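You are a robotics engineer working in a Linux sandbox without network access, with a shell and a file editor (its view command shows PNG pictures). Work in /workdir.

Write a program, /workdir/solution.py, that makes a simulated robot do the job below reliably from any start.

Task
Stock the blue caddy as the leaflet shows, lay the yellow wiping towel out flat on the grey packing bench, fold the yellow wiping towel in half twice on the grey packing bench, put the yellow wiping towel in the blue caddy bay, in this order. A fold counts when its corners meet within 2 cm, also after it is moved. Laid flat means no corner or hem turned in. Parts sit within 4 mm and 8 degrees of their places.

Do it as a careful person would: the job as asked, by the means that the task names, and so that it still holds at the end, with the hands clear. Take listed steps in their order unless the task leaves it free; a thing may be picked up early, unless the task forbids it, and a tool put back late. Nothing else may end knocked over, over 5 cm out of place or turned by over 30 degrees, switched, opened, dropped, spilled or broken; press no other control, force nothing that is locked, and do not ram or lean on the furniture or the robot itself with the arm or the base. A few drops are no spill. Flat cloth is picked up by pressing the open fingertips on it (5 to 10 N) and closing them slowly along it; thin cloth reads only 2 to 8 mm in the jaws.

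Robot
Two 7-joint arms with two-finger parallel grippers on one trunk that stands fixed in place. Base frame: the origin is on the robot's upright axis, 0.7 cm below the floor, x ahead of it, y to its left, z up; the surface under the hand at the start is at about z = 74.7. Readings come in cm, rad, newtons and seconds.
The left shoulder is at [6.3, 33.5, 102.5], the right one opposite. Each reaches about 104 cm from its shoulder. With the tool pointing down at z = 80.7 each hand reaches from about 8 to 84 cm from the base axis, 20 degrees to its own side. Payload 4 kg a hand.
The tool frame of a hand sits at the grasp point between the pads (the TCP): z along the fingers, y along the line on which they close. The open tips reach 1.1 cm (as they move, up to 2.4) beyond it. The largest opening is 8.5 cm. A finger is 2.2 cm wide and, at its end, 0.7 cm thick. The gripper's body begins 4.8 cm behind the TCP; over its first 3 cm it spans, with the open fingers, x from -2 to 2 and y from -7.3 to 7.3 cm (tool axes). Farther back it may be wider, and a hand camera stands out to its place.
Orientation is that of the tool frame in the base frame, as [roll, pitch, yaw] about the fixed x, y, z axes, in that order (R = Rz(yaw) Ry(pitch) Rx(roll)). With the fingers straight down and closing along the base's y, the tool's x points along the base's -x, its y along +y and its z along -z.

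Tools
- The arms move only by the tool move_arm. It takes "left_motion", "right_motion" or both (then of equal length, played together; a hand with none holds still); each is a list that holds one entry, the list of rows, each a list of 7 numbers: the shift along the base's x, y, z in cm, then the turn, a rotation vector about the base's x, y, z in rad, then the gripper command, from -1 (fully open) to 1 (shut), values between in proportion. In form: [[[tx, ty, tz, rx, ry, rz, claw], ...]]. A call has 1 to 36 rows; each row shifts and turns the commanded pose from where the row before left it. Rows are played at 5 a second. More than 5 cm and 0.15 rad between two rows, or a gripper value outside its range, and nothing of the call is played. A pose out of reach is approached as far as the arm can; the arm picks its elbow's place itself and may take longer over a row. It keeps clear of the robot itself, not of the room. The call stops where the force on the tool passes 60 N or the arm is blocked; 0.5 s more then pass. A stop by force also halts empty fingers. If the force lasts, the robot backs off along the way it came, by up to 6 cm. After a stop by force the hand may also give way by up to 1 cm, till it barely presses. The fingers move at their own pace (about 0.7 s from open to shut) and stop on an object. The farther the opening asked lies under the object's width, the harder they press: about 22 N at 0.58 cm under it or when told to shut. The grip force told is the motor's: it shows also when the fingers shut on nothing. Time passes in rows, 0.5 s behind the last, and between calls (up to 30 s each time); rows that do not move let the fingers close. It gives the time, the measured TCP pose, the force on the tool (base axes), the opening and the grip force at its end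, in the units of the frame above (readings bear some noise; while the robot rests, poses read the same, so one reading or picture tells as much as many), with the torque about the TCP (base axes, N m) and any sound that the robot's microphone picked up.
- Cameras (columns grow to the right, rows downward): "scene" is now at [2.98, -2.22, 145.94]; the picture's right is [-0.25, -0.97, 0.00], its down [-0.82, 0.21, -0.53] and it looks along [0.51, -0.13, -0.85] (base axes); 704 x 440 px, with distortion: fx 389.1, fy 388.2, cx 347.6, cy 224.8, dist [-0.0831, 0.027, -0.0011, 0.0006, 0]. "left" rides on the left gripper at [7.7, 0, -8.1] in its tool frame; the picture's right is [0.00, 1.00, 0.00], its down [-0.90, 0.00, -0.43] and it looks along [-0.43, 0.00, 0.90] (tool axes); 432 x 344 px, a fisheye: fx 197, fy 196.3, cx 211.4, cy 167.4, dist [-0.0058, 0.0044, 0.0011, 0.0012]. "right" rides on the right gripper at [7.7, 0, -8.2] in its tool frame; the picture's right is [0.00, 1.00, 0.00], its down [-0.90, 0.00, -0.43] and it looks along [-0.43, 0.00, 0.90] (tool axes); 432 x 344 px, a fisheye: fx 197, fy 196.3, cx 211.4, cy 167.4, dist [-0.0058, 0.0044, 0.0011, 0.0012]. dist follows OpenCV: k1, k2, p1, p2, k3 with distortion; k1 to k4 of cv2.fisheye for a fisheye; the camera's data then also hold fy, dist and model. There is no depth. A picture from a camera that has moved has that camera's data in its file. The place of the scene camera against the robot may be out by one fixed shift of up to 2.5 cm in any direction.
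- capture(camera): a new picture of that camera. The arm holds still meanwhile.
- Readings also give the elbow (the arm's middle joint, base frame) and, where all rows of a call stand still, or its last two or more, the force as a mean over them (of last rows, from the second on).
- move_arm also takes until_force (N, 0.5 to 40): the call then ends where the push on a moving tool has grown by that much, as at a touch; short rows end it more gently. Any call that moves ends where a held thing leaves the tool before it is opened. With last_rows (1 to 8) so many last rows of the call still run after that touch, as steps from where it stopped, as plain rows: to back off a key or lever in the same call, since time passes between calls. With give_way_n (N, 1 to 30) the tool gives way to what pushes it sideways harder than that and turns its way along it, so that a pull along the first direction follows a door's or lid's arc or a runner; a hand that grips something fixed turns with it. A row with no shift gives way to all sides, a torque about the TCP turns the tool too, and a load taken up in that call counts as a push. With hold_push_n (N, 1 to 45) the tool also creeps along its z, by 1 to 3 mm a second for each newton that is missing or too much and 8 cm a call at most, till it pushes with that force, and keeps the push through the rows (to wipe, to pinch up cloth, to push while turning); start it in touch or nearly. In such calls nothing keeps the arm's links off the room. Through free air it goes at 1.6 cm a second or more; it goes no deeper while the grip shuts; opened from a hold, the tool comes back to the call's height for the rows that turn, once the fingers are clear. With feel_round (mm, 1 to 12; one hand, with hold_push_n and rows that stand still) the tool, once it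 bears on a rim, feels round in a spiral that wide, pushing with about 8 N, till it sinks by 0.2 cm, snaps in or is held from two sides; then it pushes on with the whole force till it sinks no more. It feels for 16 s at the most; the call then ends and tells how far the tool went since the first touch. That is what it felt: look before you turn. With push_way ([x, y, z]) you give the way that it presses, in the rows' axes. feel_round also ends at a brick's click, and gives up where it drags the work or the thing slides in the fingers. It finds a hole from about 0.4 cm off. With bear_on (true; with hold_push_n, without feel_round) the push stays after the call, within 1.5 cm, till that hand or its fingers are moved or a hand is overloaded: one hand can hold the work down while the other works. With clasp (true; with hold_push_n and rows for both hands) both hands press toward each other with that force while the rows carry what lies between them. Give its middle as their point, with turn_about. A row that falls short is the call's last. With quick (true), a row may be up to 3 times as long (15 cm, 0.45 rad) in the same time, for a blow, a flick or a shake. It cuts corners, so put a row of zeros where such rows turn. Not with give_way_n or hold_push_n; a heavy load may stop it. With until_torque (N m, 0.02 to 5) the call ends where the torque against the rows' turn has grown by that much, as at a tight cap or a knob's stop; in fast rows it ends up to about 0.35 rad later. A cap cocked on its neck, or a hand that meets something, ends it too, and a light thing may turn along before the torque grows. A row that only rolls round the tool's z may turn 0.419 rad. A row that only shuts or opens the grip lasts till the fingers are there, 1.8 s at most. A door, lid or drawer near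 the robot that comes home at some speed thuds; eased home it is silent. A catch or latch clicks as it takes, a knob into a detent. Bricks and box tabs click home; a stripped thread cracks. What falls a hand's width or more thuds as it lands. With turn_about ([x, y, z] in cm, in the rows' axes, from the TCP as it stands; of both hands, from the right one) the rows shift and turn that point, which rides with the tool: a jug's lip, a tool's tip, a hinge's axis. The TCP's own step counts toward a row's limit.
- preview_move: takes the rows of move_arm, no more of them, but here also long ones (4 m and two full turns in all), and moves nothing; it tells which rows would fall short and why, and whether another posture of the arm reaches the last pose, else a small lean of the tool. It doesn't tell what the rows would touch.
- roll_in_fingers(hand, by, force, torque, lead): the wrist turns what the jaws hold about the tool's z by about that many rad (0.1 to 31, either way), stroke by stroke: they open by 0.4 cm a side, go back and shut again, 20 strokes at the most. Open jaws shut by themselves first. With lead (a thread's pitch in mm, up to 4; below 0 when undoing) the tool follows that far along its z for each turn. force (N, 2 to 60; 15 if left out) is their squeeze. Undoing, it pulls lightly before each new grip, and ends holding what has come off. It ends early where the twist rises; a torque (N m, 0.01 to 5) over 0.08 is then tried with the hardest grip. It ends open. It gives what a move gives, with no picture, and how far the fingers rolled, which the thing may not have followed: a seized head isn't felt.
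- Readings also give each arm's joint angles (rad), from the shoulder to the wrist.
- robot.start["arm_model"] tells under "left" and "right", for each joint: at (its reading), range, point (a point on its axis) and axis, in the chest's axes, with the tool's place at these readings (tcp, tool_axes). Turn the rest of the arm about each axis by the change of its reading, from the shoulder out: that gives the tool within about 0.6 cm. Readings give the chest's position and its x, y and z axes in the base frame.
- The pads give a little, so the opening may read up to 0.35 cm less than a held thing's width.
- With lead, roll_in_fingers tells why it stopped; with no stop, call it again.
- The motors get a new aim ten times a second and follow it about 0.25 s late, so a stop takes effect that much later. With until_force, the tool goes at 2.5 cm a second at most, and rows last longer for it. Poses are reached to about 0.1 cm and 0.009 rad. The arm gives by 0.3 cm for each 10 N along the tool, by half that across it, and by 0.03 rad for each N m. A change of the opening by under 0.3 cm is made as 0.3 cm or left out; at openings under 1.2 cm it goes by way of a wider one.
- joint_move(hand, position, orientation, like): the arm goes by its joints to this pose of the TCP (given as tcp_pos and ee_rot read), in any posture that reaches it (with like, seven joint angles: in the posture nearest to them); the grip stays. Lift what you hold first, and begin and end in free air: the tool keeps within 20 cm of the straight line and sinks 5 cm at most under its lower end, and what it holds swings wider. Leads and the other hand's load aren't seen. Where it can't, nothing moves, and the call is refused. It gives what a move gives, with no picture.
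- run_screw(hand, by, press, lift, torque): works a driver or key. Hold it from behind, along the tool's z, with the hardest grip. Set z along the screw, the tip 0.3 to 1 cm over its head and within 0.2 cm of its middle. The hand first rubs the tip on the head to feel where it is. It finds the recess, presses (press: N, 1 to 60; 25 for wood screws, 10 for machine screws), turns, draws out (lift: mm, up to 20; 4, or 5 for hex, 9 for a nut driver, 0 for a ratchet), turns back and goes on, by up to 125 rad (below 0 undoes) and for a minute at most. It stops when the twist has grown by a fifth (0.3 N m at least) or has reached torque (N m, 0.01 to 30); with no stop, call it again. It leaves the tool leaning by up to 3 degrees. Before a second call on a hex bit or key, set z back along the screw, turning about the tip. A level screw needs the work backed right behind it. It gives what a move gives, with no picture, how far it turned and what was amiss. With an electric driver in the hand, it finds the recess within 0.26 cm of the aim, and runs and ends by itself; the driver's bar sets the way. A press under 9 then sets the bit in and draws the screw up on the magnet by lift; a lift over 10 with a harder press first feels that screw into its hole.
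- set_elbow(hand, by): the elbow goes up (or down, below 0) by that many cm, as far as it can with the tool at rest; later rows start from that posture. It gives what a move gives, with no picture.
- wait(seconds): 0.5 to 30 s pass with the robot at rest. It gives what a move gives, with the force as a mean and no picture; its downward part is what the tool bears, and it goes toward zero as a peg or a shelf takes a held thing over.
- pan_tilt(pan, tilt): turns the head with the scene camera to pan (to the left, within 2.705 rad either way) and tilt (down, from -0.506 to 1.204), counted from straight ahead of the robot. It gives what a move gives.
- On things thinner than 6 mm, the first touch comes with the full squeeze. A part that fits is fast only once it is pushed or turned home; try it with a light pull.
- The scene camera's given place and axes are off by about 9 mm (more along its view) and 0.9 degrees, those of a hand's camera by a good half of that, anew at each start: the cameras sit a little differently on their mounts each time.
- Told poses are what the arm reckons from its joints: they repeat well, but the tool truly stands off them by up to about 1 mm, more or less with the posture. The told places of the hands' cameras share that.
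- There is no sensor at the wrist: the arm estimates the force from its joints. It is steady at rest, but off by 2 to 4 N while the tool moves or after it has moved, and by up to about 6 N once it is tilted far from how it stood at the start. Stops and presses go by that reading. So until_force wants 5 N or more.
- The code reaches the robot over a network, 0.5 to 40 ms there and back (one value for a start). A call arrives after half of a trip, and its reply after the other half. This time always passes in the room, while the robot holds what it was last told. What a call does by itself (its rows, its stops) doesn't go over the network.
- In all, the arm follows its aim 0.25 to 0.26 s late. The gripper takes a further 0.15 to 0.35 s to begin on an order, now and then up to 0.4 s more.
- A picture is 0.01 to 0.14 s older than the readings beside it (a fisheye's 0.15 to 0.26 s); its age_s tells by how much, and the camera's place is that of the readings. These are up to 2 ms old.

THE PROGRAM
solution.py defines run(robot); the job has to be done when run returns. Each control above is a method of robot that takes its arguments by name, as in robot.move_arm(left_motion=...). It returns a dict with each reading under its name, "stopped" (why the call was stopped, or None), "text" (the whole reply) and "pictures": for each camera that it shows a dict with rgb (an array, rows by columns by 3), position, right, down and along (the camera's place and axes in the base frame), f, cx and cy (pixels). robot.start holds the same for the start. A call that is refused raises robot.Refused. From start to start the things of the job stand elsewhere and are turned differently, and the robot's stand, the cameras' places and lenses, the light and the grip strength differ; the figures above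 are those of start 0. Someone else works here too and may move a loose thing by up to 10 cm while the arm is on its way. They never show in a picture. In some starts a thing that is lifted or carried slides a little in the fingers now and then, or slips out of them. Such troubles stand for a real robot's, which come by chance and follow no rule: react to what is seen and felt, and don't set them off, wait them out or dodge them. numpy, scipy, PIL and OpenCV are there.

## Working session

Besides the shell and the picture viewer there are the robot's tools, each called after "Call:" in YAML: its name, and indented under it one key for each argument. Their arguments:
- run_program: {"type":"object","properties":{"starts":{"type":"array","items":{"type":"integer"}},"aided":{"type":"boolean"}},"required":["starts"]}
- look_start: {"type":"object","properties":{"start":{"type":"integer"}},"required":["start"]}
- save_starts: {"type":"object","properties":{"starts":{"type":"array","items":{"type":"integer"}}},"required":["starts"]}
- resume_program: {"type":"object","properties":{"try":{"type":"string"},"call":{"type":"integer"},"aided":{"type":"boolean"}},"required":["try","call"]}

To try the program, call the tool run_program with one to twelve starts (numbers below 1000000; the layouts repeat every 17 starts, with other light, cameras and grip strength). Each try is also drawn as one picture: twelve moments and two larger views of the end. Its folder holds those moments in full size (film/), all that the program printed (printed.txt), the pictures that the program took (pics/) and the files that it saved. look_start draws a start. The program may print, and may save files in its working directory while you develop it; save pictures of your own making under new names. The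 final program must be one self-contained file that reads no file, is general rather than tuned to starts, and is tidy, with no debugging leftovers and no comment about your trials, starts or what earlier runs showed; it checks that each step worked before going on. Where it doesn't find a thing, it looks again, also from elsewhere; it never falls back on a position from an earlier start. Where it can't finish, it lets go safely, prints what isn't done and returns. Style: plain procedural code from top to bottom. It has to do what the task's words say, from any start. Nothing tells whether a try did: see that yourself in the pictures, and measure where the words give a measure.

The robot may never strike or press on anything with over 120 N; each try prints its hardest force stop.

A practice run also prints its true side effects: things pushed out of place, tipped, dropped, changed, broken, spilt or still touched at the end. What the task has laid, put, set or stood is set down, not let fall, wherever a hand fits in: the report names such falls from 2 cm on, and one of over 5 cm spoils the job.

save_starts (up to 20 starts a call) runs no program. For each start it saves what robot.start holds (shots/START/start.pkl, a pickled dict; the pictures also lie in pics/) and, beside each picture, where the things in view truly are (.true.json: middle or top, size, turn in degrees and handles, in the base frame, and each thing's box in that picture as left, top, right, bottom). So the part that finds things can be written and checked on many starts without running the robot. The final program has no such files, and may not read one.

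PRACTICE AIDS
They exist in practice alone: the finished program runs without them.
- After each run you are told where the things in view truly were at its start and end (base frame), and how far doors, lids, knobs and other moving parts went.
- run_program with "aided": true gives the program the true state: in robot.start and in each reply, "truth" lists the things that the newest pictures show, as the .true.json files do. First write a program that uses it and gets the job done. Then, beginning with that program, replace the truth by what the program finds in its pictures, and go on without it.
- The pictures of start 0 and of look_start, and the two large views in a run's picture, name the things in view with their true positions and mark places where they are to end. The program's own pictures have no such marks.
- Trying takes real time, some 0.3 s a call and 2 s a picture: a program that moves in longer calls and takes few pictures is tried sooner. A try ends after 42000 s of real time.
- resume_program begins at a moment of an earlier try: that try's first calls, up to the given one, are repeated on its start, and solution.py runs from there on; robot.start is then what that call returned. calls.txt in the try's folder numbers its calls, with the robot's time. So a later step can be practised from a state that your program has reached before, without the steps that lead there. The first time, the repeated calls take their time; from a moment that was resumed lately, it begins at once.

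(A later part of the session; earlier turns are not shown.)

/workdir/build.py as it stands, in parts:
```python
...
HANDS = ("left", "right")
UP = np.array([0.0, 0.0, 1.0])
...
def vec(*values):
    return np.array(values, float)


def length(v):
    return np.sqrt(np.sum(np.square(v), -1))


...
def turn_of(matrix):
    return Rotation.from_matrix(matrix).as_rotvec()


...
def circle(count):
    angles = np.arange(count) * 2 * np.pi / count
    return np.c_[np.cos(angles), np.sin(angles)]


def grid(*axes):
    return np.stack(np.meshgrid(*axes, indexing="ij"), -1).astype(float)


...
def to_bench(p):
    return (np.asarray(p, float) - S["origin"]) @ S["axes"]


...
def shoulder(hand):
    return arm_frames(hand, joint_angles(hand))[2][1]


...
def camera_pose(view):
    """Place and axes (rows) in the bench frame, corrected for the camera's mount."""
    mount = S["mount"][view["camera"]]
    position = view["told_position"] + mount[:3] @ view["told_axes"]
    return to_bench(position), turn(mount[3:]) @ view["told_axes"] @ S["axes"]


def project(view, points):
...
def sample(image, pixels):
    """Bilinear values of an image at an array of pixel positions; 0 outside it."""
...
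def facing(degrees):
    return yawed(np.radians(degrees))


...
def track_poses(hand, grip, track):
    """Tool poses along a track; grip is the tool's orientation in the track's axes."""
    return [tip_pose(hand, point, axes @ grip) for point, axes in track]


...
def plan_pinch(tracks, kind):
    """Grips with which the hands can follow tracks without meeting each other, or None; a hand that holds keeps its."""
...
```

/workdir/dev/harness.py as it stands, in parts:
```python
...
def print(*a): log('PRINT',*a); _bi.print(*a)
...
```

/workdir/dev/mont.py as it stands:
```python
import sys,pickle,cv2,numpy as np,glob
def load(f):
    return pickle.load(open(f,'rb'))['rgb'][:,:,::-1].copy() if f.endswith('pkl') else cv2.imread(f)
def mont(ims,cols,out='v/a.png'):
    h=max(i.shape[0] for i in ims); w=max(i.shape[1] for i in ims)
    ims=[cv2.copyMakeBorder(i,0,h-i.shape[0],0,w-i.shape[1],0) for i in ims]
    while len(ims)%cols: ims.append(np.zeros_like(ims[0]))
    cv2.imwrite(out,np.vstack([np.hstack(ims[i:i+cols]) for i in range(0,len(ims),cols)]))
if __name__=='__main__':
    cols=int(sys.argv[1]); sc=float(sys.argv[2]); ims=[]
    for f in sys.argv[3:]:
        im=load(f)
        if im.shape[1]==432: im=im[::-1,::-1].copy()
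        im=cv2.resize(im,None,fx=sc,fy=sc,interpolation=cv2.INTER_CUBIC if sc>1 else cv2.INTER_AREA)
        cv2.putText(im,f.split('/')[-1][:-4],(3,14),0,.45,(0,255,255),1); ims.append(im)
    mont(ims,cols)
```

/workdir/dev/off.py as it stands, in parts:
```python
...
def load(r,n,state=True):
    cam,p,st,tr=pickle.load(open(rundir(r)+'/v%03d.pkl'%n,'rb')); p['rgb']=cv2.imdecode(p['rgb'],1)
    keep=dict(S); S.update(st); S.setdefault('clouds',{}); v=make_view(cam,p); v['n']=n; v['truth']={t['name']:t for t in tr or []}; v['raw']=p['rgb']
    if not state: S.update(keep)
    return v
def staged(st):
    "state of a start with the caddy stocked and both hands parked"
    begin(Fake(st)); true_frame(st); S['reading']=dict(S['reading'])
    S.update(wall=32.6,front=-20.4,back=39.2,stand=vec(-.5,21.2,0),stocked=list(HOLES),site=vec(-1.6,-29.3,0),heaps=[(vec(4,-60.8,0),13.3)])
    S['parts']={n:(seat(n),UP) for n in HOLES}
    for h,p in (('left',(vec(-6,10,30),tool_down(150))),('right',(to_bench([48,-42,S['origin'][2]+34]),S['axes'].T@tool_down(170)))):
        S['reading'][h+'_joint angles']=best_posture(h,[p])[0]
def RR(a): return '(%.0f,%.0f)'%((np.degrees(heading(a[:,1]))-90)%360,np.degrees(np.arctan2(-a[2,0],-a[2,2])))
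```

```bash
cd /workdir && cat src/p3_cam.py src/p4_room.py
```

```text
# ----------------------------------------------------------------- cameras

def make_view(camera, picture):
    """A picture with its colours scaled to the grey of the room, and its lens."""
    rgb = picture["rgb"].astype(np.float32) + 4.0
    view = {key: picture[key] for key in ("f", "fy", "cx", "cy")}
    view.update(camera=camera, dist=[float(k) for k in picture["dist"]],
                told_position=np.array(picture["position"], float),
                told_axes=np.array([picture[key] for key in ("right", "down", "along")], float))
    view["clear"] = unobstructed(view, rgb.shape[:2])
    pixels = cv2.blur(rgb, (5, 5))[view["clear"] > 0][::7]
    grey = np.ones(3)
    for limit in (0.25, 0.15):
        scaled = pixels / grey
        plain = pixels[np.ptp(scaled, axis=1) < limit * scaled.max(1)]
        if len(plain) > 50:
            grey = np.median(plain[plain[:, 1] >= np.percentile(plain[:, 1], 40)], 0)
    view["rgb"] = rgb / grey.astype(np.float32)
    return view


def look(camera):
    return make_view(camera, S["robot"].capture(camera=camera)["pictures"][camera])


def camera_pose(view):
    """Place and axes (rows) in the bench frame, corrected for the camera's mount."""
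    mount = S["mount"][view["camera"]]
    position = view["told_position"] + mount[:3] @ view["told_axes"]
    return to_bench(position), turn(mount[3:]) @ view["told_axes"] @ S["axes"]


def project(view, points):
    position, axes = camera_pose(view)
    points = np.asarray(points)
    kind = np.float32 if points.dtype == np.float32 else float
    c = (points - position.astype(kind)) @ axes.T.astype(kind)
    x, y, z = c[..., 0], c[..., 1], c[..., 2]
    k = view["dist"]
    if view["camera"] == "scene":
        z = np.maximum(z, 1.0)
        x, y = x / z, y / z
        r2 = x * x + y * y
        scale = 1 + r2 * (k[0] + r2 * (k[1] + r2 * k[4]))
        x, y = (x * scale + 2 * k[2] * x * y + k[3] * (r2 + 2 * x * x),
                y * scale + 2 * k[3] * x * y + k[2] * (r2 + 2 * y * y))
    else:
        r = np.sqrt(x * x + y * y) + 1e-6
        t = np.arctan2(r, z)
        t2 = t * t
        scale = t * (1 + t2 * (k[0] + t2 * (k[1] + t2 * (k[2] + t2 * k[3])))) / r
        x, y = x * scale, y * scale
    return np.stack([view["cx"] + view["f"] * x, view["cy"] + view["fy"] * y], -1)


def sample(image, pixels):
    """Bilinear values of an image at an array of pixel positions; 0 outside it."""
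    flat = pixels.reshape(-1, 2).astype(np.float32)
    padded = np.zeros((len(flat) // 1024 * 1024 + 1024, 2), np.float32)
    padded[:len(flat)] = np.clip(flat, -9, 9999)
    values = cv2.remap(image, padded.reshape(-1, 1024, 2), None, cv2.INTER_LINEAR)
    values = values.reshape((-1,) + image.shape[2:])[:len(flat)]
    return values.reshape(pixels.shape[:-1] + image.shape[2:])


def unobstructed(view, shape):
    """1 where the picture shows neither the lens's rim nor one of the hands or arms."""
    clear = np.zeros(shape, np.uint8)
    clear[3:-3, 3:-3] = 1
    if view["camera"] != "scene":
        rows, columns = np.indices(shape)
        clear[np.hypot(columns - view["cx"], rows - view["cy"]) > 207] = 0
    position, axes = camera_pose(view)
    for hand in HANDS:
        p, R = pose(hand)
        blocks = hand_blocks(opening(hand))
        for block in blocks[:FINGER_BLOCKS] if hand == view["camera"] else blocks:
            corners = p + block @ R.T
            if np.min(unit(corners - position) @ axes[2]) > -0.3:
                pixels = project(view, (corners[:, None] + corners[None]).reshape(-1, 3) / 2)
                cv2.fillConvexPoly(clear, cv2.convexHull(np.clip(pixels, -3000, 3000).astype(np.int32)), 0)
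        joints = arm_frames(hand, joint_angles(hand))[2]
        for middle in np.linspace(joints[:-1], joints[1:], 8).reshape(-1, 3) if view["camera"] == "scene" else ():
            if unit(middle - position) @ axes[2] > 0.4:
                outline = middle + ARM_RADIUS * circle(12) @ np.linalg.svd([middle - position])[2][1:]
                cv2.fillConvexPoly(clear, np.clip(project(view, outline), -3000, 3000).astype(np.int32), 0)
    return cv2.erode(clear, np.ones((7, 7), np.uint8)).astype(np.float32)


def in_sight(view, pixels):
    return sample(view["clear"], pixels) > 0.9


def project_edges(view, points, tangents):
    """Pixels of points on edges, and the unit normals of the edges in the picture."""
    pixels = project(view, points)
    along = unit(project(view, points + 0.05 * tangents) - pixels)
    return pixels, np.stack([along[..., 1], -along[..., 0]], -1)


def edge_offsets(view, pixels, normals, reach):
    """How far along each normal the nearest strong edge lies, and its strength."""
    steps = np.arange(-reach - 1.5, reach + 1.6, 0.5)
    line = pixels[:, None] + steps[:, None] * normals[:, None]
    side = normals[:, None, ::-1] * [1, -1]
    profile = np.sqrt(sum(sample(view["rgb"], line + k * side) for k in (-1, 0, 1)) / 3)
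    slope = length(profile[:, 4:] - profile[:, :-4])
    steps = steps[2:-2]
    peak = (slope[:, 1:-1] >= slope[:, :-2]) & (slope[:, 1:-1] > slope[:, 2:])
    merit = peak * np.sqrt(slope[:, 1:-1]) * np.exp(-0.5 * (steps[1:-1] / reach) ** 2)
    rows, best = np.arange(len(pixels)), merit.argmax(1) + 1
    before, at, after = slope[rows, best - 1], slope[rows, best], slope[rows, best + 1]
    shift = np.clip((before - after) / (2 * (before - 2 * at + after) - 1e-9), -0.5, 0.5)
    return steps[best] + 0.5 * shift, at * peak[rows, best - 1]


def fit_edges(views, edges, spread, reaches):
    """Fit parameters, starting from zero, so that a model's edges lie on the pictures'.

    edges(parameters, view) gives pixels, normals and which of them can be seen;
    spread is how far each parameter is expected to be from zero.  Returns the
    parameters, their standard errors and the share of edge points that matched.
    """
    spread = np.asarray(spread, float)
    x = np.zeros(len(spread))
    for reach in reaches:
        slopes, offsets, strengths = [], [], []
        for view in views:
            pixels, normals, seen = edges(x * spread, view)
            seen = seen & in_sight(view, pixels)
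            moved = [edges((x + 0.01 * e) * spread, view)[0] for e in np.eye(len(x))]
            slopes.append(np.sum((np.array(moved) - pixels) * normals, -1).T[seen] / 0.01)
            offset, strength = edge_offsets(view, pixels[seen], normals[seen], reach)
            offsets.append(offset)
            strengths.append(np.clip(strength / 0.08, 0, 1) ** 2)
        slope, offset, strength = np.vstack(slopes), np.hstack(offsets), np.hstack(strengths)
        step = np.zeros(len(x))
        for scale in reach * vec(1.0, 0.6, 0.4, 0.25, 0.2):
            weight = strength / (1 + ((offset - slope @ step) / scale) ** 2) ** 2
            information = slope.T @ (weight[:, None] * slope) + np.eye(len(x))
            step = np.linalg.solve(information, slope.T @ (weight * offset) - x)
        x += step
    matched = np.sum((np.abs(offset - slope @ step) < 0.7) & (strength > 0.1)) / (len(offset) + 5)
    return x * spread, np.sqrt(np.diag(np.linalg.inv(information))) * spread, matched


def colour_map(view, colour):
    """How well each pixel has a colour, from 0 to 1."""
    if colour not in view:
        red, red_spread, green, green_spread, darkest, brightest = COLOURS[colour]
        rgb = cv2.GaussianBlur(view["rgb"], (0, 0), 0.9)
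        share, bright = rgb / rgb.sum(-1, keepdims=True), rgb.max(-1)
        off = ((share[..., 0] - red) / red_spread) ** 2 + ((share[..., 1] - green) / green_spread) ** 2
        off += ((bright - np.clip(bright, darkest, brightest)) / 0.08) ** 2
        view[colour] = 1 / (1 + (off / 2) ** 3)
    return view[colour]


def edge_map(view):
    """Per pixel, the direction of the edge there (as a doubled angle), long where it is distinct."""
    if "edges" not in view:
        smooth = cv2.GaussianBlur(np.sqrt(view["rgb"]), (0, 0), 0.9)
        dy, dx = np.gradient(smooth, axis=(0, 1))
        tensor = np.stack([dx * dx - dy * dy, 2 * dx * dy, dx * dx + dy * dy], -1).sum(2)
        tensor = cv2.GaussianBlur(tensor, (0, 0), 0.9)
        floor = 4 * np.median(tensor[..., 2][view["clear"] > 0]) + 1e-4
        view["edges"] = (tensor[..., :2] / (tensor[..., 2:] + floor)).astype(np.float32)
    return view["edges"]


def edge_strength(view, pixels, normals):
    """How clearly an edge with the given normal runs through each pixel, from -1 to 1."""
    edge, nx, ny = sample(edge_map(view), pixels), normals[..., 0], normals[..., 1]
    return edge[..., 0] * (nx * nx - ny * ny) + edge[..., 1] * 2 * nx * ny


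def colour_at(views, points, colour):
    """How well the views agree that points have a colour, and how many of them see each."""
    total = count = 0
    for view in views:
        pixels = project(view, points.astype(np.float32))
        seen = in_sight(view, pixels)
        total, count = total + seen * sample(colour_map(view, colour), pixels), count + seen
    return (total / np.maximum(count, 1)).astype(np.float32), count


# ---------------------------------------------------------------- the room

LEAFLET_HEIGHT, WALL_GAP = 28.0, 1.0


def own_axes(points, place):
    """Points in the axes of something flat that lies at (x, y, yaw)."""
    return (points - vec(place[0], place[1], 0)) @ yawed(place[2])


def on_caddy(points, place=None):
    place = S["caddy"] if place is None else place
    return np.asarray(points, float) @ yawed(place[2]).T + vec(place[0], place[1], 0)


def seat(name):
    return on_caddy([*HOLES[name][:2], CADDY_FLOOR])


def beyond(*excesses):
    """Distance from a solid, given by how much points exceed it along perpendicular ways."""
    return np.sqrt(sum(np.maximum(e, 0) ** 2 for e in excesses)) + np.minimum(np.maximum.reduce(excesses), 0)


def part_distance(points, name, foot, axis):
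    z, r = part_shape(name)[:2]
    along = (points - foot) @ axis
    out = np.sqrt(np.maximum(np.sum((points - foot) ** 2, -1) - along ** 2, 0))
    wide = np.flatnonzero(r > 0.75 * r.max())
    low, high = max(wide[0] - 1, 0), min(wide[-1] + 1, len(z) - 1)
    belly = beyond(out - r.max(), z[low] - along, along - (z[high] + z[wide[-1]]) / 2)
    return np.minimum(belly, beyond(out - r[1:-1].min(), -along, along - z[-1]))


def loose_distance(points, without=None):
    """Distance of points from the caddy, the stand and the parts."""
    x, y, z = np.moveaxis(own_axes(points, S["caddy"]), -1, 0)
    outline = beyond(np.abs(x) - CADDY_HALF[0], np.abs(y) - CADDY_HALF[1])
    nearest = np.minimum(beyond(np.abs(outline + 0.25) - 0.25, z - CADDY_RIM),
                         beyond(np.maximum(outline, INSERT_FRONT - x), z - INSERT_TOP))
    if S["stand"] is not None:
        x, y, z = np.moveaxis(own_axes(points, S["stand"]), -1, 0)
        nearest = np.minimum(nearest, beyond(np.abs(x) - STAND_HALF[0], np.abs(y) - STAND_HALF[1], z - STAND_TOP))
    for name, (foot, axis) in S["parts"].items():
        if name != without:
            nearest = np.minimum(nearest, part_distance(points, name, foot, axis))
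    return nearest


def room_distance(points, without=None):
    """Distance of points from everything known but the towel; large ones are cut off."""
    x, y, z = np.moveaxis(points, -1, 0)
    nearest = np.minimum.reduce([beyond(z, S["front"] - x), S["wall"] - y, beyond(S["back"] - x, z - LEAFLET_HEIGHT)]
                                + [length(points - middle) - radius for middle, radius in S["heaps"]])
    low = z < TALLEST + 7
    nearest[low] = np.minimum(nearest[low], loose_distance(points[low], without))
    return nearest


def unhidden(view, points, without=None, first=0.5):
    """Whether nothing known stands between the camera and each point."""
    rays = unit(camera_pose(view)[0] - points)
    return loose_distance(points[:, None] + rays[:, None] * np.arange(first, 20, 0.5)[:, None], without).min(1) > 0.1


def match_plan(views, middle, half, height, cell, yaws, plan):
    """Where a flat pattern lies within half of middle: (x, y, yaw) and a score up to 1.

    plan(x, y) gives, for each colour, weights over the pattern's own axes.
    """
    steps = np.arange(-half - 22, half + 22.01, cell)
    ground = grid(middle[0] + steps, middle[1] + steps, [height])[:, :, 0]
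    patch = np.arange(-22, 22.01, cell)
    patch = grid(patch, patch, [0])[:, :, 0]
    maps = {}
    for colour in plan(patch[..., 0], patch[..., 1]):
        agreed, count = colour_at(views, ground, colour)
        maps[colour] = ((2 * agreed - 1) * (count > 0)).astype(np.float32)
    best = None, -np.inf
    for yaw in yaws:
        local = own_axes(patch, (0, 0, yaw))
        weights = plan(local[..., 0], local[..., 1])
        score = sum(cv2.matchTemplate(maps[c], w.astype(np.float32), cv2.TM_CCORR) for c, w in weights.items())
        score /= sum(np.abs(w).sum() for w in weights.values())
        i, j = np.unravel_index(score.argmax(), score.shape)
        if score[i, j] > best[1]:
            best = vec(middle[0] - half + i * cell, middle[1] - half + j * cell, yaw), score[i, j]
    return best


def caddy_plan(x, y):
    outline = np.maximum(np.abs(x) - CADDY_HALF[0], np.abs(y) - CADDY_HALF[1])
    insert, around = (outline < -0.5) & (x > INSERT_FRONT), (outline > 0.5) & (outline < 3)
    for hole_x, hole_y, radius in HOLES.values():
        insert &= np.hypot(x - hole_x, y - hole_y) > radius + 0.2
    blue = (outline < 0) & ~insert
    return {"blue": blue * np.where(x > INSERT_FRONT, 3.0, 1.0) - 2.0 * around - 2.0 * insert,
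            "insert": 1.0 * insert - 1.0 * (around & (x > INSERT_FRONT))}


def stand_plan(x, y):
    outline = np.maximum(np.abs(x) - STAND_HALF[0], np.abs(y) - STAND_HALF[1])
    return {"wood": 1.0 * (outline < 0) - 1.0 * ((outline > 0) & (outline < 2))}


def caddy_edges(view, place, cache):
    """The caddy's holes and rim in a picture."""
    a = np.arange(20) * np.pi / 10
    t = np.linspace(-0.92, 0.92, 16)
    points = [np.c_[x + r * np.cos(a), y + r * np.sin(a), INSERT_TOP + 0 * a] for x, y, r in HOLES.values()]
    tangents = [np.c_[-np.sin(a), np.cos(a), 0 * a]] * len(HOLES)
    lines = [(0, INSERT_FRONT, INSERT_TOP)] + [(k, s * CADDY_HALF[k], CADDY_RIM) for k in (0, 1) for s in (-1, 1)]
    for k, at, height in lines:
        points.append(np.eye(3)[k] * at + np.outer(t * CADDY_HALF[1 - k], np.eye(3)[1 - k]) + UP * height)
        tangents.append(np.tile(np.eye(3)[1 - k], (len(t), 1)))
    points = on_caddy(np.vstack(points), place)
    if id(view) not in cache:
        camera = own_axes(camera_pose(view)[0], place)
        far_sides = [True] + [camera[k] / at < 1 for k, at, _ in lines[1:]]
        distinct = np.r_[[True] * (len(a) * len(HOLES)), np.repeat(far_sides, len(t))]
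        cache[id(view)] = distinct & unhidden(view, points + 0.15 * UP)
    return (*project_edges(view, points, np.vstack(tangents) @ yawed(place[2]).T), cache[id(view)])


def shift_frame(by):
    """Move the bench frame by (x, y, z, yaw)."""
    S["origin"], S["axes"] = to_base(by[:3]), S["axes"] @ yawed(by[3])


def calibrate(views, frame_spread, mount_spread, reaches):
    """Fit the bench frame and one camera's mount to the caddy as the views show it."""
    camera = views[0]["camera"]
    origin, axes, mount, cache = S["origin"], S["axes"], S["mount"][camera], {}

    def edges(x, view):
        S.update(origin=origin, axes=axes)
        shift_frame(x[:4])
        S["mount"][camera] = mount + x[4:]
        return caddy_edges(view, S["caddy"], cache)

    spread = np.r_[frame_spread * vec(1, 1, 1, 0.04), mount_spread * vec(1, 1, 1.6, 0.02, 0.02, 0.02)]
    x, _, matched = fit_edges(views, edges, spread, reaches)
    edges(x, views[0])
    return matched


def park(hand):
    """Put an empty hand where it hides nothing and hinders nothing."""
    rise(hand)
    if hand == "left":
        travel(hand, [(vec(-6, 10, 30), tool_down(150))])
    else:
        travel(hand, [(to_bench([48, -42, S["origin"][2] + 34]), S["axes"].T @ tool_down(170))])


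def tour(stops):
    """Left-hand pictures from those of the (x, y, z, yaw, lean) that have room and are within reach."""
    views = []
    for x, y, z, yaw, lean in stops:
        stop = vec(x, y, z), tool_down(yaw, lean)
        q, ease = best_posture("left", [stop])
        if ease > 0 and min(hand_room([stop]), ball_room(arm_balls("left", q), other_arm("left"))) > 1.0:
            travel("left", [stop])
            views.append(look("left"))
    return views


def find_caddy():
    """Put the bench frame roughly under the caddy, from the head's camera."""
    pan, tilt = S["reading"]["head pan, tilt"]
    for look_round in (0.0, 0.5, -0.5):
        if look_round:
            command("pan_tilt", pan=pan + look_round, tilt=tilt)
        place, score = match_plan([look("scene")], (50, 10), 55, 2.0, 0.5, np.radians(np.arange(-39, 40, 3)), caddy_plan)
        if score > 0.3:
            shift_frame(vec(place[0], place[1], 0, place[2]))
            return
    raise Trouble("the blue caddy is not to be seen")


def measure_frame():
    """Look at the caddy from several sides; this fixes the bench frame and the left camera's mount."""
    glide({"left": [(vec(-3, 0, 28), pose("left")[1])]})
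    for yaw in (180, 165, 195, 150):
        views = tour([(-1, 0, 26, yaw, 0)])
        place, _ = match_plan(views, (0, 0), 15, 2.5, 0.4, np.radians(np.arange(-180, 180, 1.5)), caddy_plan)
        shift_frame(vec(place[0], place[1], 0, place[2]))
        if calibrate(views, 1.0, 0.3, (6, 4, 3, 2)) > 0.55:
            break
    else:
        raise Trouble("the caddy's holes are not to be seen")
    for stop in ((4, 0, 15, 180, 12), (8, 0, 12, 180, -20), (8, -2, 12, 130, -10), (10, -1, 12, 90, -20),
                 (8, -3, 12, 90, 20), (9, -1, 12, 50, 0)):
        views += tour([stop])
        if calibrate(views, 1.0, 0.3, (6, 4, 3, 2)) < 0.55 or calibrate(views[-1:], 1e-4, 1e-4, (2,)) < 0.5:
            return False
    return calibrate(views, 0.5, 0.5, (2, 1.5)) > 0.55


def aim_head():
    """Turn the head to the caddy and the bench on its right, and fit its camera's place to the caddy."""
    way = to_base(vec(0, -16, 0)) - look("scene")["told_position"]
    command("pan_tilt", pan=float(heading(way)), tilt=float(min(np.arctan2(-way[2], length(way[:2])), 1.2)))
    command("wait", seconds=0.5)
    view = look("scene")
    place, _ = match_plan([view], S["caddy"], 8, 2.5, 0.3, [S["caddy"][2]], caddy_plan)
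    S["mount"]["scene"][:3] += view["told_axes"] @ S["axes"] @ ((S["caddy"] - place) * [1, 1, 0])
    return calibrate([view], 1e-4, 1.0, (5, 4, 3, 2, 1.5)) > 0.4


def bench_line(views, axis, places, span):
    """The first of the lines across an axis of the bench top that shows as an edge."""
    points = grid(places, np.linspace(*span, 40), [0.0])[:, :, 0]
    points = points[..., [axis, 1 - axis, 2]]
    total = count = 0
    for view in views:
        pixels, normals = project_edges(view, points, np.eye(3)[1 - axis])
        seen = in_sight(view, pixels) & unhidden(view, points.reshape(-1, 3)).reshape(pixels.shape[:2])
        total, count = total + (seen * edge_strength(view, pixels, normals)).sum(1), count + seen.sum(1)
    score = total / (count + 20)
    first = np.argmax(score >= 0.7 * score.max())
    return places[first + score[first:first + 8].argmax()]


def measure_bench(views):
    """Find the stand, the bench's front edge, the wall along its left edge and the leaflet's foot."""
    S["stand"], _ = match_plan(views, (5, 15), 25, STAND_TOP, 0.3, np.radians(np.arange(-30, 31, 2)), stand_plan)
    S["wall"] = bench_line(views, 1, S["stand"][1] + STAND_HALF[1] + np.arange(1, 25, 0.1), (-15, 35)) + WALL_GAP
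    S["front"] = bench_line(views, 0, -CADDY_HALF[0] - np.arange(2, 11, 0.1), (-25, 25))
    S["back"] = bench_line(views, 0, CADDY_HALF[0] + np.arange(12, 45, 0.1), (-8, 25)) - 0.8


def refit_caddy(views):
    """Bring the caddy's place up to date; returns whether the views show it there."""
    for reaches in ((3, 2, 1.5), (6, 4, 3, 2, 1.5)):
        place, cache = S["caddy"], {}
        if len(reaches) > 3:
            yaws = place[2] + np.radians(np.arange(-30, 31, 1.5))
            place, _ = match_plan(views, place, 15, 2.5, 0.4, yaws, caddy_plan)
        change, _, matched = fit_edges(views, lambda x, view: caddy_edges(view, place + x, cache),
                                       (0.5, 0.5, 0.02), reaches)
        if matched > 0.5:
            S["caddy"] = place + change
            for name in S["stocked"]:
                S["parts"][name] = seat(name), UP
            return True
    return False
```

```bash
cd /workdir && ls runs | tail -20 | tr '\n' ' '; for r in runs/04[1-5]*; do echo "== $r"; grep -E '^(RES|PRINT)' $r/log.txt | cut -c1-170; done; cat dev/sh2.sh dev/tops.py dev/raw.py
```

```text
031_start16 032_start16 033_start16 034_start16 035_start16 036_start16 037_start16 038_start16 039_start16 040_start10 040_start16 040_start3 041_start10 041_start15 041_start3 041_start5 042_start15 043_start15 044_start15 045_start15 == runs/041_start10
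RES pinch r 0.53
RES pinch l 0.92
RES pinch r 0.76
RES pinch l 0.68
PRINT towel: the towel cannot be reached there; looking again
PRINT towel: the towel cannot be reached there; looking again
PRINT towel: the towel cannot be reached there; looking again
PRINT towel: the towel cannot be reached there; looking again
PRINT towel: the towel cannot be reached there; looking again
RES pinch r 0.76
PRINT towel: the towel is no longer where it was; looking again
RES pinch r 0.76
RES pinch l 0.48
== runs/041_start15
RES pinch r 0.48
RES pinch l 0.78
RES pinch r 0.63
RES pinch l 0.78
RES pinch l 0.44 r 0.44
RES pinch l 0.44 r 0.41
RES f1 top-bottom near [-0.5 1.1] far [-0.3 1.4]
RES pinch l 0.96 r 1.04
RES f2 x [1.5 2.5 0.7] y [-1. -1.6 0.2] z [0.4 0.9 1. 2.2] GAP 3.0
RES pinch l 0.63
RES st x [ 1.1 -2.8 1.3] y [-0.9 0.2 -2.1] z [0.9 2.3 2.8 3.7] GAP 4.7
== runs/041_start3
RES pinch r 0.37
RES pinch l 0.41
RES pinch r 0.44
RES pinch l 0.41
RES pinch r 0.54
RES pinch l 0.41
RES pinch l 0.82 r 0.41
PRINT towel: the left hand pinched 0.82 cm of towel; looking again
RES pinch r 0.44
RES pinch l 0.41
RES pinch r 0.41
RES pinch l 0.51
RES pinch r 0.44
== runs/041_start5
RES pinch r 0.49
RES pinch l 0.79
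RES pinch l 1.12 r 0.68
PRINT towel: the left hand pinched 1.12 cm of towel; looking again
RES pinch r 0.92
RES pinch l 0.43
RES pinch l 0.59 r 0.49
PRINT towel: the left hand pinched 0.59 cm of towel; looking again
RES pinch l 0.52 r 0.49
RES pinch l 0.76 r 0.49
RES f1 top-bottom near [0. 0.2] far [0. 0.5]
RES pinch l 1.12 r 1.15
RES f2 x [1.7 2. 0.5] y [-0.2 -0.2 0.6] z [0.4 0.4 1.3 2.3] GAP 2.0
RES pinch l 0.76
RES st x [ 0.7 1. -0.9] y [0.4 0.1 0.7] z [0.9 1.4 2.2 2.9] GAP 2.0
== runs/042_start15
RES ('041_start15',155),dict()
RES before 1 x(0.5 34.0 33.7) y(-1.1 -1.3 0.1) z(0.9 0.4 0.4 1.1)
RES pinch l 0.89 r 1.18
RES r R(90,16,0) l R(-90,8,0)
RES pinch 3 x(0.2 27.9 27.3) y(-1.1 -1.6 -0.3) z(1.0 0.4 0.4 1.2) 1.18 0.89
RES hang 5 x(0.9 2.8 5.0) y(-0.7 -0.2 1.0) z(4.4 3.7 3.9 5.9) 0.96 0.89
RES tipped 6 x(1.1 2.7 5.0) y(-0.4 0.0 1.3) z(2.2 2.1 2.9 5.9) 0.96 0.85
RES laid 7 x(1.6 2.4 1.0) y(-0.5 -0.1 0.6) z(0.4 0.7 1.1 2.3) 0.93 0.89
RES free 9 x(1.6 2.4 1.0) y(-0.5 -0.1 0.6) z(0.4 0.7 1.1 2.3)
RES f2 x [1.6 2.4 1. ] y [-0.5 -0.1 0.6] z [0.4 0.7 1.1 2.3] GAP 2.4
== runs/043_start15
RES ('041_start15',155),dict(w=6.0,b2=.9)
RES before 1 x(0.5 34.0 33.7) y(-1.1 -1.3 0.1) z(0.9 0.4 0.4 1.1)
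RES pinch l 1.15 r 1.11
RES r R(90,16,0) l R(-90,8,0)
RES pinch 3 x(0.3 29.6 29.0) y(-1.2 -1.6 -0.2) z(1.0 0.4 0.4 1.2) 1.11 1.15
RES hang 5 x(1.2 2.9 4.3) y(-1.5 -2.6 -1.0) z(3.0 2.1 2.0 4.1) 1.11 1.04
RES f2 x [ 1.6 2.1 -0.1] y [-1.1 -2.7 -0.7] z [0.4 0.9 1.2 2.3] GAP 3.4
== runs/044_start15
RES ('041_start15',155),dict(w=8.4,b2=.9,push=12,inset=2.0)
RES before 1 x(0.5 34.0 33.7) y(-1.1 -1.3 0.1) z(0.9 0.4 0.4 1.1)
RES pinch l 1.18 r 1.07
RES r R(90,16,0) l R(-90,-0,0)
RES pinch 3 x(0.3 26.9 26.0) y(-1.1 -1.5 -0.2) z(1.0 0.4 0.4 1.2) 1.07 1.18
RES hang 5 x(2.1 2.7 3.4) y(-1.2 -2.3 -1.1) z(4.1 3.5 3.5 4.9) 1.07 1.15
RES f2 x [1.6 2.4 0.8] y [-0.7 -1.9 -0.5] z [0.4 0.9 1.2 2.3] GAP 3.0
== runs/045_start15
RES ('041_start15',155),dict()
RES before 2 x(-0.3 -34.0 -33.5) y(1.4 1.3 0.2) z(0.4 1.1 0.9 0.4)
RES pinch l 0.81 r 1.33
RES r R(90,16,0) l R(-90,-0,0)
RES pinch 4 x(-0.4 -28.6 -28.5) y(1.4 1.0 -0.5) z(0.4 1.1 1.4 0.7) 1.33 0.81
RES laid 6 x(-0.5 -6.5 -6.3) y(1.4 0.9 -0.6) z(0.4 1.1 2.9 2.3) 1.07 0.81
#!/bin/bash
# dev/sh2.sh RUN [pattern]: only the main towel events
for d in runs/$1*; do echo "== $d"; grep -E "${2:-^(>>|TW see|TIPS|!!|PRINT|SITE|RES)}" $d/log.txt | grep -v CRASH | cut -c1-${3:-150}; done
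# python3 dev/tops.py RUN... : all top views of the towel, one row per run
exec(open('/workdir/dev/off.py').read())
W=int(os.environ.get('W',190)); C=int(os.environ.get('C',9)); F=int(os.environ.get('F',0)); ims=[]
for r in [os.path.basename(d) for a in sys.argv[1:] for d in sorted(glob.glob('/workdir/runs/'+a+'*'))]:
    ns=[int(l.split()[2])-1 for l in open(rundir(r)+'/log.txt') if l.startswith('TW see')][F:][:C*int(os.environ.get('R',1))]
    for n in ns:
        v=load(r,n); raw=np.clip(v['rgb'][:,:,::-1]*160,0,255).astype('u1'); t=v['truth'].get('yellow wiping towel')
        c=to_bench(t['centre']) if t else vec(0,-29,0); h=25 if not t or t['lies_open']>.29 else 14; k=W/2/h
        g=grid(c[0]+h-np.arange(W)/k,c[1]+h-np.arange(W)/k,[.6])[:,:,0]; im=np.ascontiguousarray(sample(raw,project(v,g)))
        for q in t['own_corners'] if t else []:
            q=to_bench(q); cv2.circle(im,(int((c[1]+h-q[1])*k),int((c[0]+h-q[0])*k)),2,(255,0,255),-1)
        cv2.putText(im,r.split('start')[1]+':%d'%n,(3,14),0,.45,(0,0,255),1); ims.append(im)
    ims+=[np.zeros((W,W,3),'u1')]*(-len(ims)%C)
mont(ims,C)
# python3 dev/raw.py RUN:n ... : raw hand pictures, cropped round the fingertips
exec(open('/workdir/dev/off.py').read())
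W=int(os.environ.get('W',330)); Z=int(os.environ.get('Z',260)); ims=[]
for a in sys.argv[1:]:
    r,ns=a.split(':')
    for n in ns.split(','):
        v=load(r,int(n)); raw=np.clip(v['rgb'][:,:,::-1]*160,0,255).astype('u1'); cam=v['camera']
        p,R=pose(cam if cam!='scene' else 'left'); u,w=project(v,p+2*R[:,2]); k=W/Z
        im=cv2.warpAffine(raw,np.array([[k,0,W/2-k*u],[0,k,W*.6-k*w]]),(W,W),flags=cv2.INTER_CUBIC); cv2.putText(im,r[:3]+':'+n,(3,14),0,.45,(0,0,255),1); ims.append(im)
mont(ims,min(len(ims),int(os.environ.get('C',6))))
```

```bash
cd /workdir && python3 - <<'P'
import json,glob
f=sorted(glob.glob('shots/0/pics/*scene*.true.json')+glob.glob('shots/0/*scene*.true.json'))
print(f)
for t in json.load(open(f[0])):
    if 'towel' in t['name']: print(t)
P
ls runs/045*; cat runs/045*/printed.txt | head
```

```text
['shots/0/pics/000_scene.true.json']
calls.txt
ck156.pkl
film
film.png
log.txt
pics
printed.txt
solution.py
v001.pkl
v002.pkl
v003.pkl
v004.pkl
v005.pkl
v006.pkl
v007.pkl
v008.pkl
v009.pkl
v010.pkl
v011.pkl
CRASH Trouble('a pose was out of reach')Traceback (most recent call last):
  File "<stdin>", line 5, in <module>
TypeError: string indices must be integers, not 'str'
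```

```bash
cd /workdir && python3 - <<'P'
import pickle
for f in ('runs/041_start5/v%03d.pkl'%n for n in range(1,60)):
    try: cam,p,s,t=pickle.load(open(f,'rb'))
    except Exception: break
    last=[x for x in t or [] if 'towel' in x['name']]
    if last: keep=last
print(keep)
P
python3 -c "import mujoco" ; which gcc g++ cc clang; python3 -c "import numba"; pip list 2>/dev/null | tr -s ' ' | tr '\n' ';'; cat dev/off.py dev/d4.py; grep -n -E 'pic |RES' runs/042_start15/log.txt | cut -c1-60
```

```text
[{'name': 'yellow wiping towel', 'centre': [51.8, 29.0, 76.1], 'corners': [[42.3, 33.2, 77.4], [46.1, 19.2, 75.1], [61.4, 22.8, 76.4], [56.3, 40.0, 75.5]], 'top_z': 78.4, 'own_corners': [[61.6, 24.8, 77.1], [61.4, 22.8, 76.4], [61.6, 23.2, 75.6], [61.1, 23.8, 75.1]], 'lies_open': 0.26}]
# offline helpers: load the solution's parts and old exploration pictures
import sys,glob,pickle,os,time,json
sys.path[:0]=['/workdir','/workdir/dev']
exec(compile(''.join(open(f).read() for f in sorted(glob.glob('/workdir/src/p*.py'))),'/workdir/build.py','exec'))
open('/workdir/build.py','w').write(''.join(open(f).read() for f in sorted(glob.glob('/workdir/src/p*.py'))))
from mont import mont
from tab import truth as start_truth
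np.set_printoptions(precision=2,suppress=True,linewidth=170)
def true_frame(st):
    c=start_truth(st)['blue call-out caddy']
    S.update(origin=vec(*c['centre'][:2],c['foot_top_z'][0]),axes=yawed(np.radians(c['yaw']+90)),mount={k:np.zeros(6) for k in ('left','right','scene')})
def old_view(f):
    p=pickle.load(open(f,'rb')); r={}
    for h in HANDS:
        r[h+'_tcp_pos']=p['tool'][h][0]; r[h+'_ee_rot']=Rotation.from_matrix(p['tool'][h][1]).as_euler('xyz'); r[h+'_grip_width']=p['width'][h]
    S['reading']=r
    return make_view(p['cam'],p)
def bgr(view,k=1,mask=True):
    im=np.clip(view['rgb'][:,:,::-1]*150,0,255).astype('u1')
    im=cv2.resize(im,None,fx=k,fy=k,interpolation=cv2.INTER_CUBIC)
    if mask: cv2.drawContours(im,cv2.findContours(cv2.resize(view['clear'].astype('u1'),None,fx=k,fy=k,interpolation=0),cv2.RETR_LIST,2)[0],-1,(0,160,0),1)
    return im
def dots(im,px,k=1,c=(255,0,255),r=0):
    for u in np.reshape(px,(-1,2)):
        if np.abs(u).max()<5000: cv2.circle(im,tuple(np.round((u+.5)*k-.5).astype(int).tolist()),r,c,-1)
NAMES={'hydrometer':'bulb hydrometer','water bottle':'top-up water bottle','grease tub':'terminal grease tub','soda bottle':'soda wash bottle','minus adapter':'minus post adapter','plus adapter':'plus post adapter','fuse tube':'spare fuse tube','brush':'terminal brush'}
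def cal_frame(st):
    true_frame(st); y=pickle.load(open('/workdir/dev/cal.pkl','rb'))[st]
    S['origin']=S['origin']+S['axes']@y[:3]; S['axes']=S['axes']@yawed(y[3]); S['mount']['left']=y[4:]
def true_feet(st):
    T=start_truth(st); return {n:to_bench([*T[m]['centre'][:2],T[m]['foot_top_z'][0]]) for n,m in NAMES.items()}
class Fake:
    def __init__(s,st): s.start=pickle.load(open(f'/workdir/shots/{st}/start.pkl','rb'))
    def capture(s,camera): return s.start
def rundir(r): return glob.glob('/workdir/runs/'+r+'*')[0] if not os.path.isdir('/workdir/runs/'+r) else '/workdir/runs/'+r
def load(r,n,state=True):
    cam,p,st,tr=pickle.load(open(rundir(r)+'/v%03d.pkl'%n,'rb')); p['rgb']=cv2.imdecode(p['rgb'],1)
    keep=dict(S); S.update(st); S.setdefault('clouds',{}); v=make_view(cam,p); v['n']=n; v['truth']={t['name']:t for t in tr or []}; v['raw']=p['rgb']
    if not state: S.update(keep)
    return v
def staged(st):
    "state of a start with the caddy stocked and both hands parked"
    begin(Fake(st)); true_frame(st); S['reading']=dict(S['reading'])
    S.update(wall=32.6,front=-20.4,back=39.2,stand=vec(-.5,21.2,0),stocked=list(HOLES),site=vec(-1.6,-29.3,0),heaps=[(vec(4,-60.8,0),13.3)])
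    S['parts']={n:(seat(n),UP) for n in HOLES}
    for h,p in (('left',(vec(-6,10,30),tool_down(150))),('right',(to_bench([48,-42,S['origin'][2]+34]),S['axes'].T@tool_down(170)))):
        S['reading'][h+'_joint angles']=best_posture(h,[p])[0]
def RR(a): return '(%.0f,%.0f)'%((np.degrees(heading(a[:,1]))-90)%360,np.degrees(np.arctan2(-a[2,0],-a[2,2])))
def fold(options,kind):
    _D['q']=lay4('before'); tracks=pinch(options,kind); log('RES',*[x for h,g in S['pinched'].items() for x in (h[0],g)]); lay4('pinch'); look('left')
    carry(tracks,1,2,step=1.6,rest=3); lay4('hang')
    carry(tracks,2,5,step=1.6,rest=5)
    carry(tracks,5,step=1.3); look('left')
    release(HANDS,S['open']); park('right')
def dev_run(robot):
    _D['film']=False; P=dict(b2=.5,inset=2.6,drop=13,tips=(.5,.8),deep=3.2,open=4); ck,q=eval(pop()); P.update(q)
    resume(robot,*ck); S.update(P); S.setdefault('false corners',[]); globals()['TWO_LAYERS']=(S.get('w',7.4),S.get('one',False),(.3,2))
    o=f2(S['towel']); mark()
1:RES ('041_start15',155),dict()
3:#156 pic 1 scene
4:RES before 1 x(0.5 34.0 33.7) y(-1.1 -1.3 0.1) z(0.9 0.4 0
9:#160 pic 2 left
18:RES pinch l 0.89 r 1.18
19:RES r R(90,16,0) l R(-90,8,0)
20:#169 pic 3 scene
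21:RES pinch 3 x(0.2 27.9 27.3) y(-1.1 -1.6 -0.3) z(1.0 0.4 
22:#170 pic 4 left
24:#172 pic 5 scene
25:RES hang 5 x(0.9 2.8 5.0) y(-0.7 -0.2 1.0) z(4.4 3.7 3.9 
27:#174 pic 6 scene
28:RES tipped 6 x(1.1 2.7 5.0) y(-0.4 0.0 1.3) z(2.2 2.1 2.9
30:#176 pic 7 scene
31:RES laid 7 x(1.6 2.4 1.0) y(-0.5 -0.1 0.6) z(0.4 0.7 1.1 
32:#177 pic 8 left
35:#180 pic 9 scene
36:RES free 9 x(1.6 2.4 1.0) y(-0.5 -0.1 0.6) z(0.4 0.7 1.1 
41:#184 pic 10 left
43:#186 pic 11 scene
46:RES f2 x [1.6 2.4 1. ] y [-0.5 -0.1 0.6] z [0.4 0.7 1.1 2which: no gcc in (/usr/local/sbin:/usr/local/bin:/usr/sbin:/usr/bin:/sbin:/bin)
which: no g++ in (/usr/local/sbin:/usr/local/bin:/usr/sbin:/usr/bin:/sbin:/bin)
which: no cc in (/usr/local/sbin:/usr/local/bin:/usr/sbin:/usr/bin:/sbin:/bin)
which: no clang in (/usr/local/sbin:/usr/local/bin:/usr/sbin:/usr/bin:/sbin:/bin)
Traceback (most recent call last):
  File "<string>", line 1, in <module>
    import numba
ModuleNotFoundError: No module named 'numba'
```

```bash
cd /workdir && grep -E '^TW see' runs/041_start5/log.txt | tail -4 | cut -c1-150; cat > dev/tp.py <<'P'
# python3 dev/tp.py RUN:n,n ... : rectified top views round the towel, true corners numbered by height
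exec(open('/workdir/dev/off.py').read())
W=int(os.environ.get('W',380)); ims=[]
for a in sys.argv[1:]:
    r,ns=a.split(':')
    for n in ns.split(','):
        v=load(r,int(n)); raw=np.clip(v['rgb'][:,:,::-1]*150,0,255).astype('u1'); t=v['truth'].get('yellow wiping towel')
        c=to_bench(t['centre']); h=float(os.environ.get('H',22 if t['lies_open']>.29 else 13)); k=W/2/h
        g=grid(c[0]+h-np.arange(W)/k,c[1]+h-np.arange(W)/k,[1.0])[:,:,0]; im=np.ascontiguousarray(sample(raw,project(v,g))); cam=camera_pose(v)[0]
        for i,q in enumerate(sorted(to_bench(t['own_corners']).tolist(),key=lambda q:q[2])):
            q=cam+(q-cam)*(1-cam[2])/(q[2]-cam[2]); u=(int((c[1]+h-q[1])*k),int((c[0]+h-q[0])*k)); cv2.circle(im,u,2,[(255,0,0),(0,160,0),(0,0,255),(255,0,255)][i],-1)
        cv2.putText(im,r[:3]+'/'+r.split('start')[-1]+':'+n,(3,14),0,.45,(0,0,255),1); ims.append(im)
mont(ims,min(len(ims),int(os.environ.get('C',4))))
P
N=$(grep -E '^TW see' runs/041_start5/log.txt | tail -3 | awk '{printf "%s%d",(NR>1?",":""),$3-1}'); rm -f v/a.png; python3 dev/tp.py 041_start5:$N 042:10
```

```text
TW see 38 (16.4 -44.8 0.7) (-16.4 -46.4 0.4) (-17.7 -12.7 0.4) (14.8 -11.6 0.5) open 0.98 top 1.4 
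TW see 42 (15.6 -21.7 1.3) (15.6 -22.2 0.5) (-18.1 -22.1 0.8) (-18.0 -21.9 1.4) open 0.50 top 1.7 GAP 0.5
TW see 46 (9.5 -19.6 2.3) (11.0 -20.4 1.3) (10.7 -20.4 0.4) (9.0 -20.2 0.4) open 0.26 top 3.6 GAP 2.0
TW see 49 (4.1 -7.1 2.9) (3.5 -9.0 2.2) (3.8 -8.7 1.4) (3.4 -8.0 0.9) open 0.26 top 4.2 GAP 2.0
```

View /workdir/v/a.png

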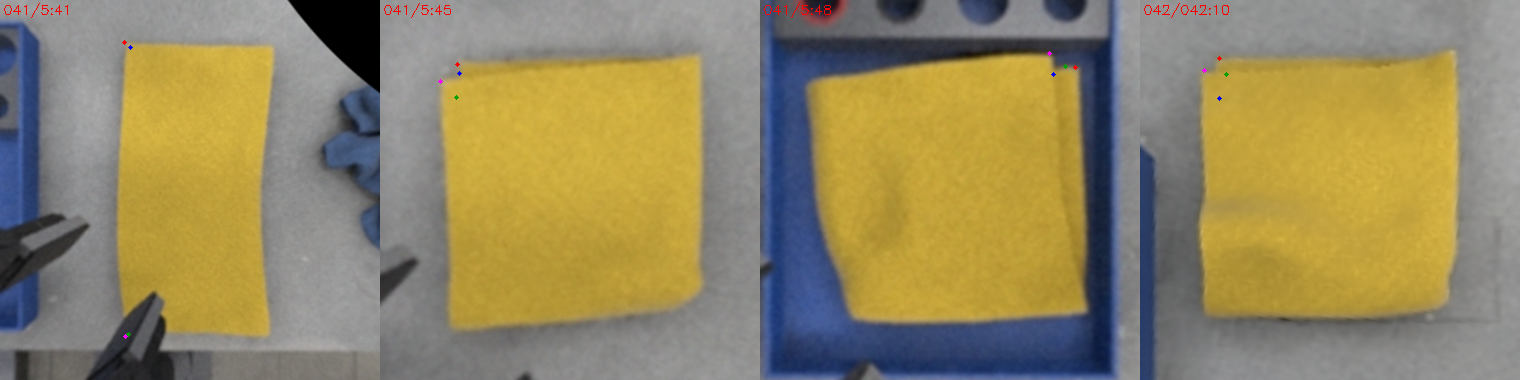

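```bash
cd /workdir && for r in runs/011* runs/040* runs/041* runs/04[2-5]*; do echo "$r $(stat -c %y $r/v001.pkl | cut -c12-19) $(stat -c %y $r/log.txt | cut -c12-19) $(grep -o ' t[0-9]* ' $r/log.txt | sed -n '1p;$p' | tr -d '\n')"; done; for r in 030 034 035 036 037 038 039; do grep -h -E '^TW see' runs/$r*/log.txt | cut -c8-110 | sed "s/^/$r /"; done
```

```text
runs/011_start10 23:33:57 01:47:54  t7  t5426 
runs/011_start11 23:33:57 23:40:57  t8  t412 
runs/011_start14 23:33:57 23:40:12  t7  t367 
runs/011_start15 23:33:57 23:34:08  t8  t15 
runs/011_start3 23:33:57 23:40:15  t8  t371 
runs/011_start7 23:33:57 23:40:47  t8  t398 
runs/040_start10 05:11:20 05:12:13  t7  t59 
runs/040_start16 05:11:20 05:37:41  t8  t432 
runs/040_start3 05:11:19 05:23:24  t8  t228 
runs/041_start10 05:43:52 06:24:12  t7  t643 
runs/041_start15 05:43:52 06:12:38  t8  t494 
runs/041_start3 05:43:52 06:23:51  t8  t724 
runs/041_start5 05:43:52 06:21:28  t8  t606 
runs/042_start15 06:56:56 07:01:12  t374  t449 
runs/043_start15 07:02:36 07:07:01  t374  t444 
runs/044_start15 07:07:40 07:12:17  t374  t448 
runs/045_start15 07:15:33 07:18:53  t373  t421 
030 pic 8 (-19.0 -19.8 0.6) (14.8 -19.9 0.3) (14.8 -21.0 0.3) (-18.8 -21.4 0.3) open 0.51 top 3.53
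030 pic 16 (13.8 -19.8 0.3) (15.0 -19.1 1.3) (15.4 -20.4 1.3) (14.6 -20.6 0.8) open 0.27 top 3.43
034 pic 6 (7.1 -19.8 0.3) (8.6 -18.7 0.8) (10.0 -19.9 0.7) (9.8 -21.1 0.3) open 0.28 top 3.43
034 pic 18 (0.0 7.9 0.8) (2.1 8.2 1.0) (-0.2 0.8 0.7) (-0.8 0.8 0.9) open 0.28 top 4.73
035 pic 6 (-5.6 -15.4 0.3) (-4.0 -14.1 1.6) (-4.6 -15.0 1.4) (-5.0 -15.6 0.8) open 0.26 top 5.63
035 pic 11 (-4.2 -17.9 2.1) (0.7 -19.4 3.8) (-2.3 -18.9 0.6) (-3.4 -19.4 0.3) open 0.23 top 6.03
036 pic 2 (14.7 -12.8 0.4) (14.2 -46.6 0.3) (-18.9 -45.6 0.4) (-18.6 -12.5 0.4) open 0.99 top 1.13
036 pic 10 (-18.9 -21.1 1.0) (14.8 -21.2 0.6) (14.9 -21.8 0.3) (-18.8 -21.5 0.3) open 0.50 top 1.93
037 pic 8 (3.6 -18.6 0.3) (8.0 -19.4 0.6) (6.9 -19.7 0.5) (6.3 -19.2 0.3) open 0.27 top 3.53
037 pic 16 (-0.6 8.4 0.8) (3.0 6.3 1.1) (2.6 5.6 0.8) (0.2 6.8 1.4) open 0.27 top 3.93
038 pic 2 (13.8 -19.8 0.3) (15.0 -19.1 1.3) (15.4 -20.4 1.3) (14.6 -20.6 0.8) open 0.27 top 3.43
038 pic 11 (2.8 -7.8 0.8) (3.1 -7.8 2.1) (2.1 -9.3 1.8) (1.9 -8.8 1.3) open 0.26 top 4.43
```

```bash
cd /workdir && cat dev/e9.py; cat > dev/e11.py <<'P'
exec(open('dev/off.py').read())
def tracks(mid,yaw,sw):
    ax=facing(yaw); tr={}
    for h,s in (('left',sw),('right',-sw)):
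        a=mid+ax@vec(-10.8,s*6.1,0); b=mid+ax@vec(10.8,s*6.1,0)
        tr[h]=[(a+u*(b-a)+z*UP,ax) for u,z in ((0,0),(.45,9.5),(1,2.5),(1.4,2.5))]
    return tr
for st in range(17):
    staged(st); out=[]
    for mid,yaw,sw in ((vec(-1.1,-29.4,0),0,1),(vec(-5.6,-29.4,0),-90,1),(vec(-5.6,-29.4,0),-90,-1)):
        t=time.time(); tr=tracks(mid,yaw,sw); g=plan_pinch(tr,(5.8,True,0))
        out.append((' '.join(RR(g[h])+'%.0f'%np.degrees(length(turn_of(track_poses(h,g[h],tr[h])[-1][1]@(facing(yaw)@g[h]).T))) for h in HANDS) if g else '-')+' %.0fs'%(time.time()-t))
    print(st,np.round(shoulder('left')[:2]),np.round(shoulder('right')[:2]),' | '.join(out),flush=True)
P
timeout 560 python3 dev/e11.py
```

```text
exec(open('dev/e8.py').read().split('for st in')[0])
park=lambda h:None
for st in range(17):
    staged(st); print(st,end=' '); S.update(b1=.35,b2=.5,inset=2.6,drop=13,tips=(.5,.8),deep=3.2,open=4)
    m,sl=strip_place(); tp=tipping_place(); print(sl,tp[:2],end=' ')
    fold_first(poly([(-18,-46),(15.6,-46),(15.6,-12.4),(-18,-12.4)]))
    fold_second(poly([tuple((m+facing(sl)@vec(a*16.8,b*8.2,0))[:2]) for a,b in ((-1,-1),(1,-1),(1,1),(-1,1))]))
    stow(poly([tuple((tp+vec(a,b*8.2,0))[:2]) for a,b in ((-3,-1),(13,-1),(13,1),(-3,1))]))
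    print()
0 [-46.  11.] [-40. -56.] (270,8)2 (90,8)0 1s | - 3s | - 3s
1 [-42.  15.] [-37. -52.] (270,16)0 (90,-0)0 1s | - 3s | - 3s
2 [-47.   8.] [-50. -59.] (270,-0)5 (270,-32)0 2s | - 3s | - 3s
3 [-50.  14.] [-35. -51.] (270,24)2 (90,-8)0 3s | - 3s | - 3s
4 [-45.  14.] [-50. -53.] (270,8)2 (270,-24)0 1s | - 3s | - 3s
5 [-48.  14.] [-63. -51.] (90,-16)5 (90,16)21 2s | - 3s | - 4s
6 [-41.   6.] [-50. -61.] (270,8)0 (90,8)2 1s | - 2s | - 3s
7 [-42.  17.] [-39. -50.] (270,16)0 (90,-0)0 2s | - 3s | - 3s
8 [-47.  14.] [-52. -53.] (270,8)5 (270,-24)0 1s | - 3s | - 3s
9 [-49.   7.] [-49. -60.] (270,-0)7 (270,-32)0 2s | - 3s | - 3s
10 [-42.   4.] [-76. -53.] (270,8)0 (90,8)50 1s | - 3s | - 4s
11 [-42.  16.] [-55. -50.] (270,8)0 (270,-32)7 2s | - 3s | - 3s
12 [-44.  12.] [-58. -54.] (90,-16)0 (270,-40)14 3s | - 3s | - 3s
13 [-39.  -2.] [-53. -68.] (270,8)0 (90,8)11 1s | - 2s | - 2s
14 [-35.  13.] [-45. -53.] (270,8)0 (90,8)0 1s | - 2s | - 2s
15 [-55.  16.] [-46. -51.] (270,8)18 (90,8)0 1s | - 3s | - 3s
16 [-44.  13.] [-46. -55.] (270,8)0 (90,8)0 1s | - 3s | - 3s
```

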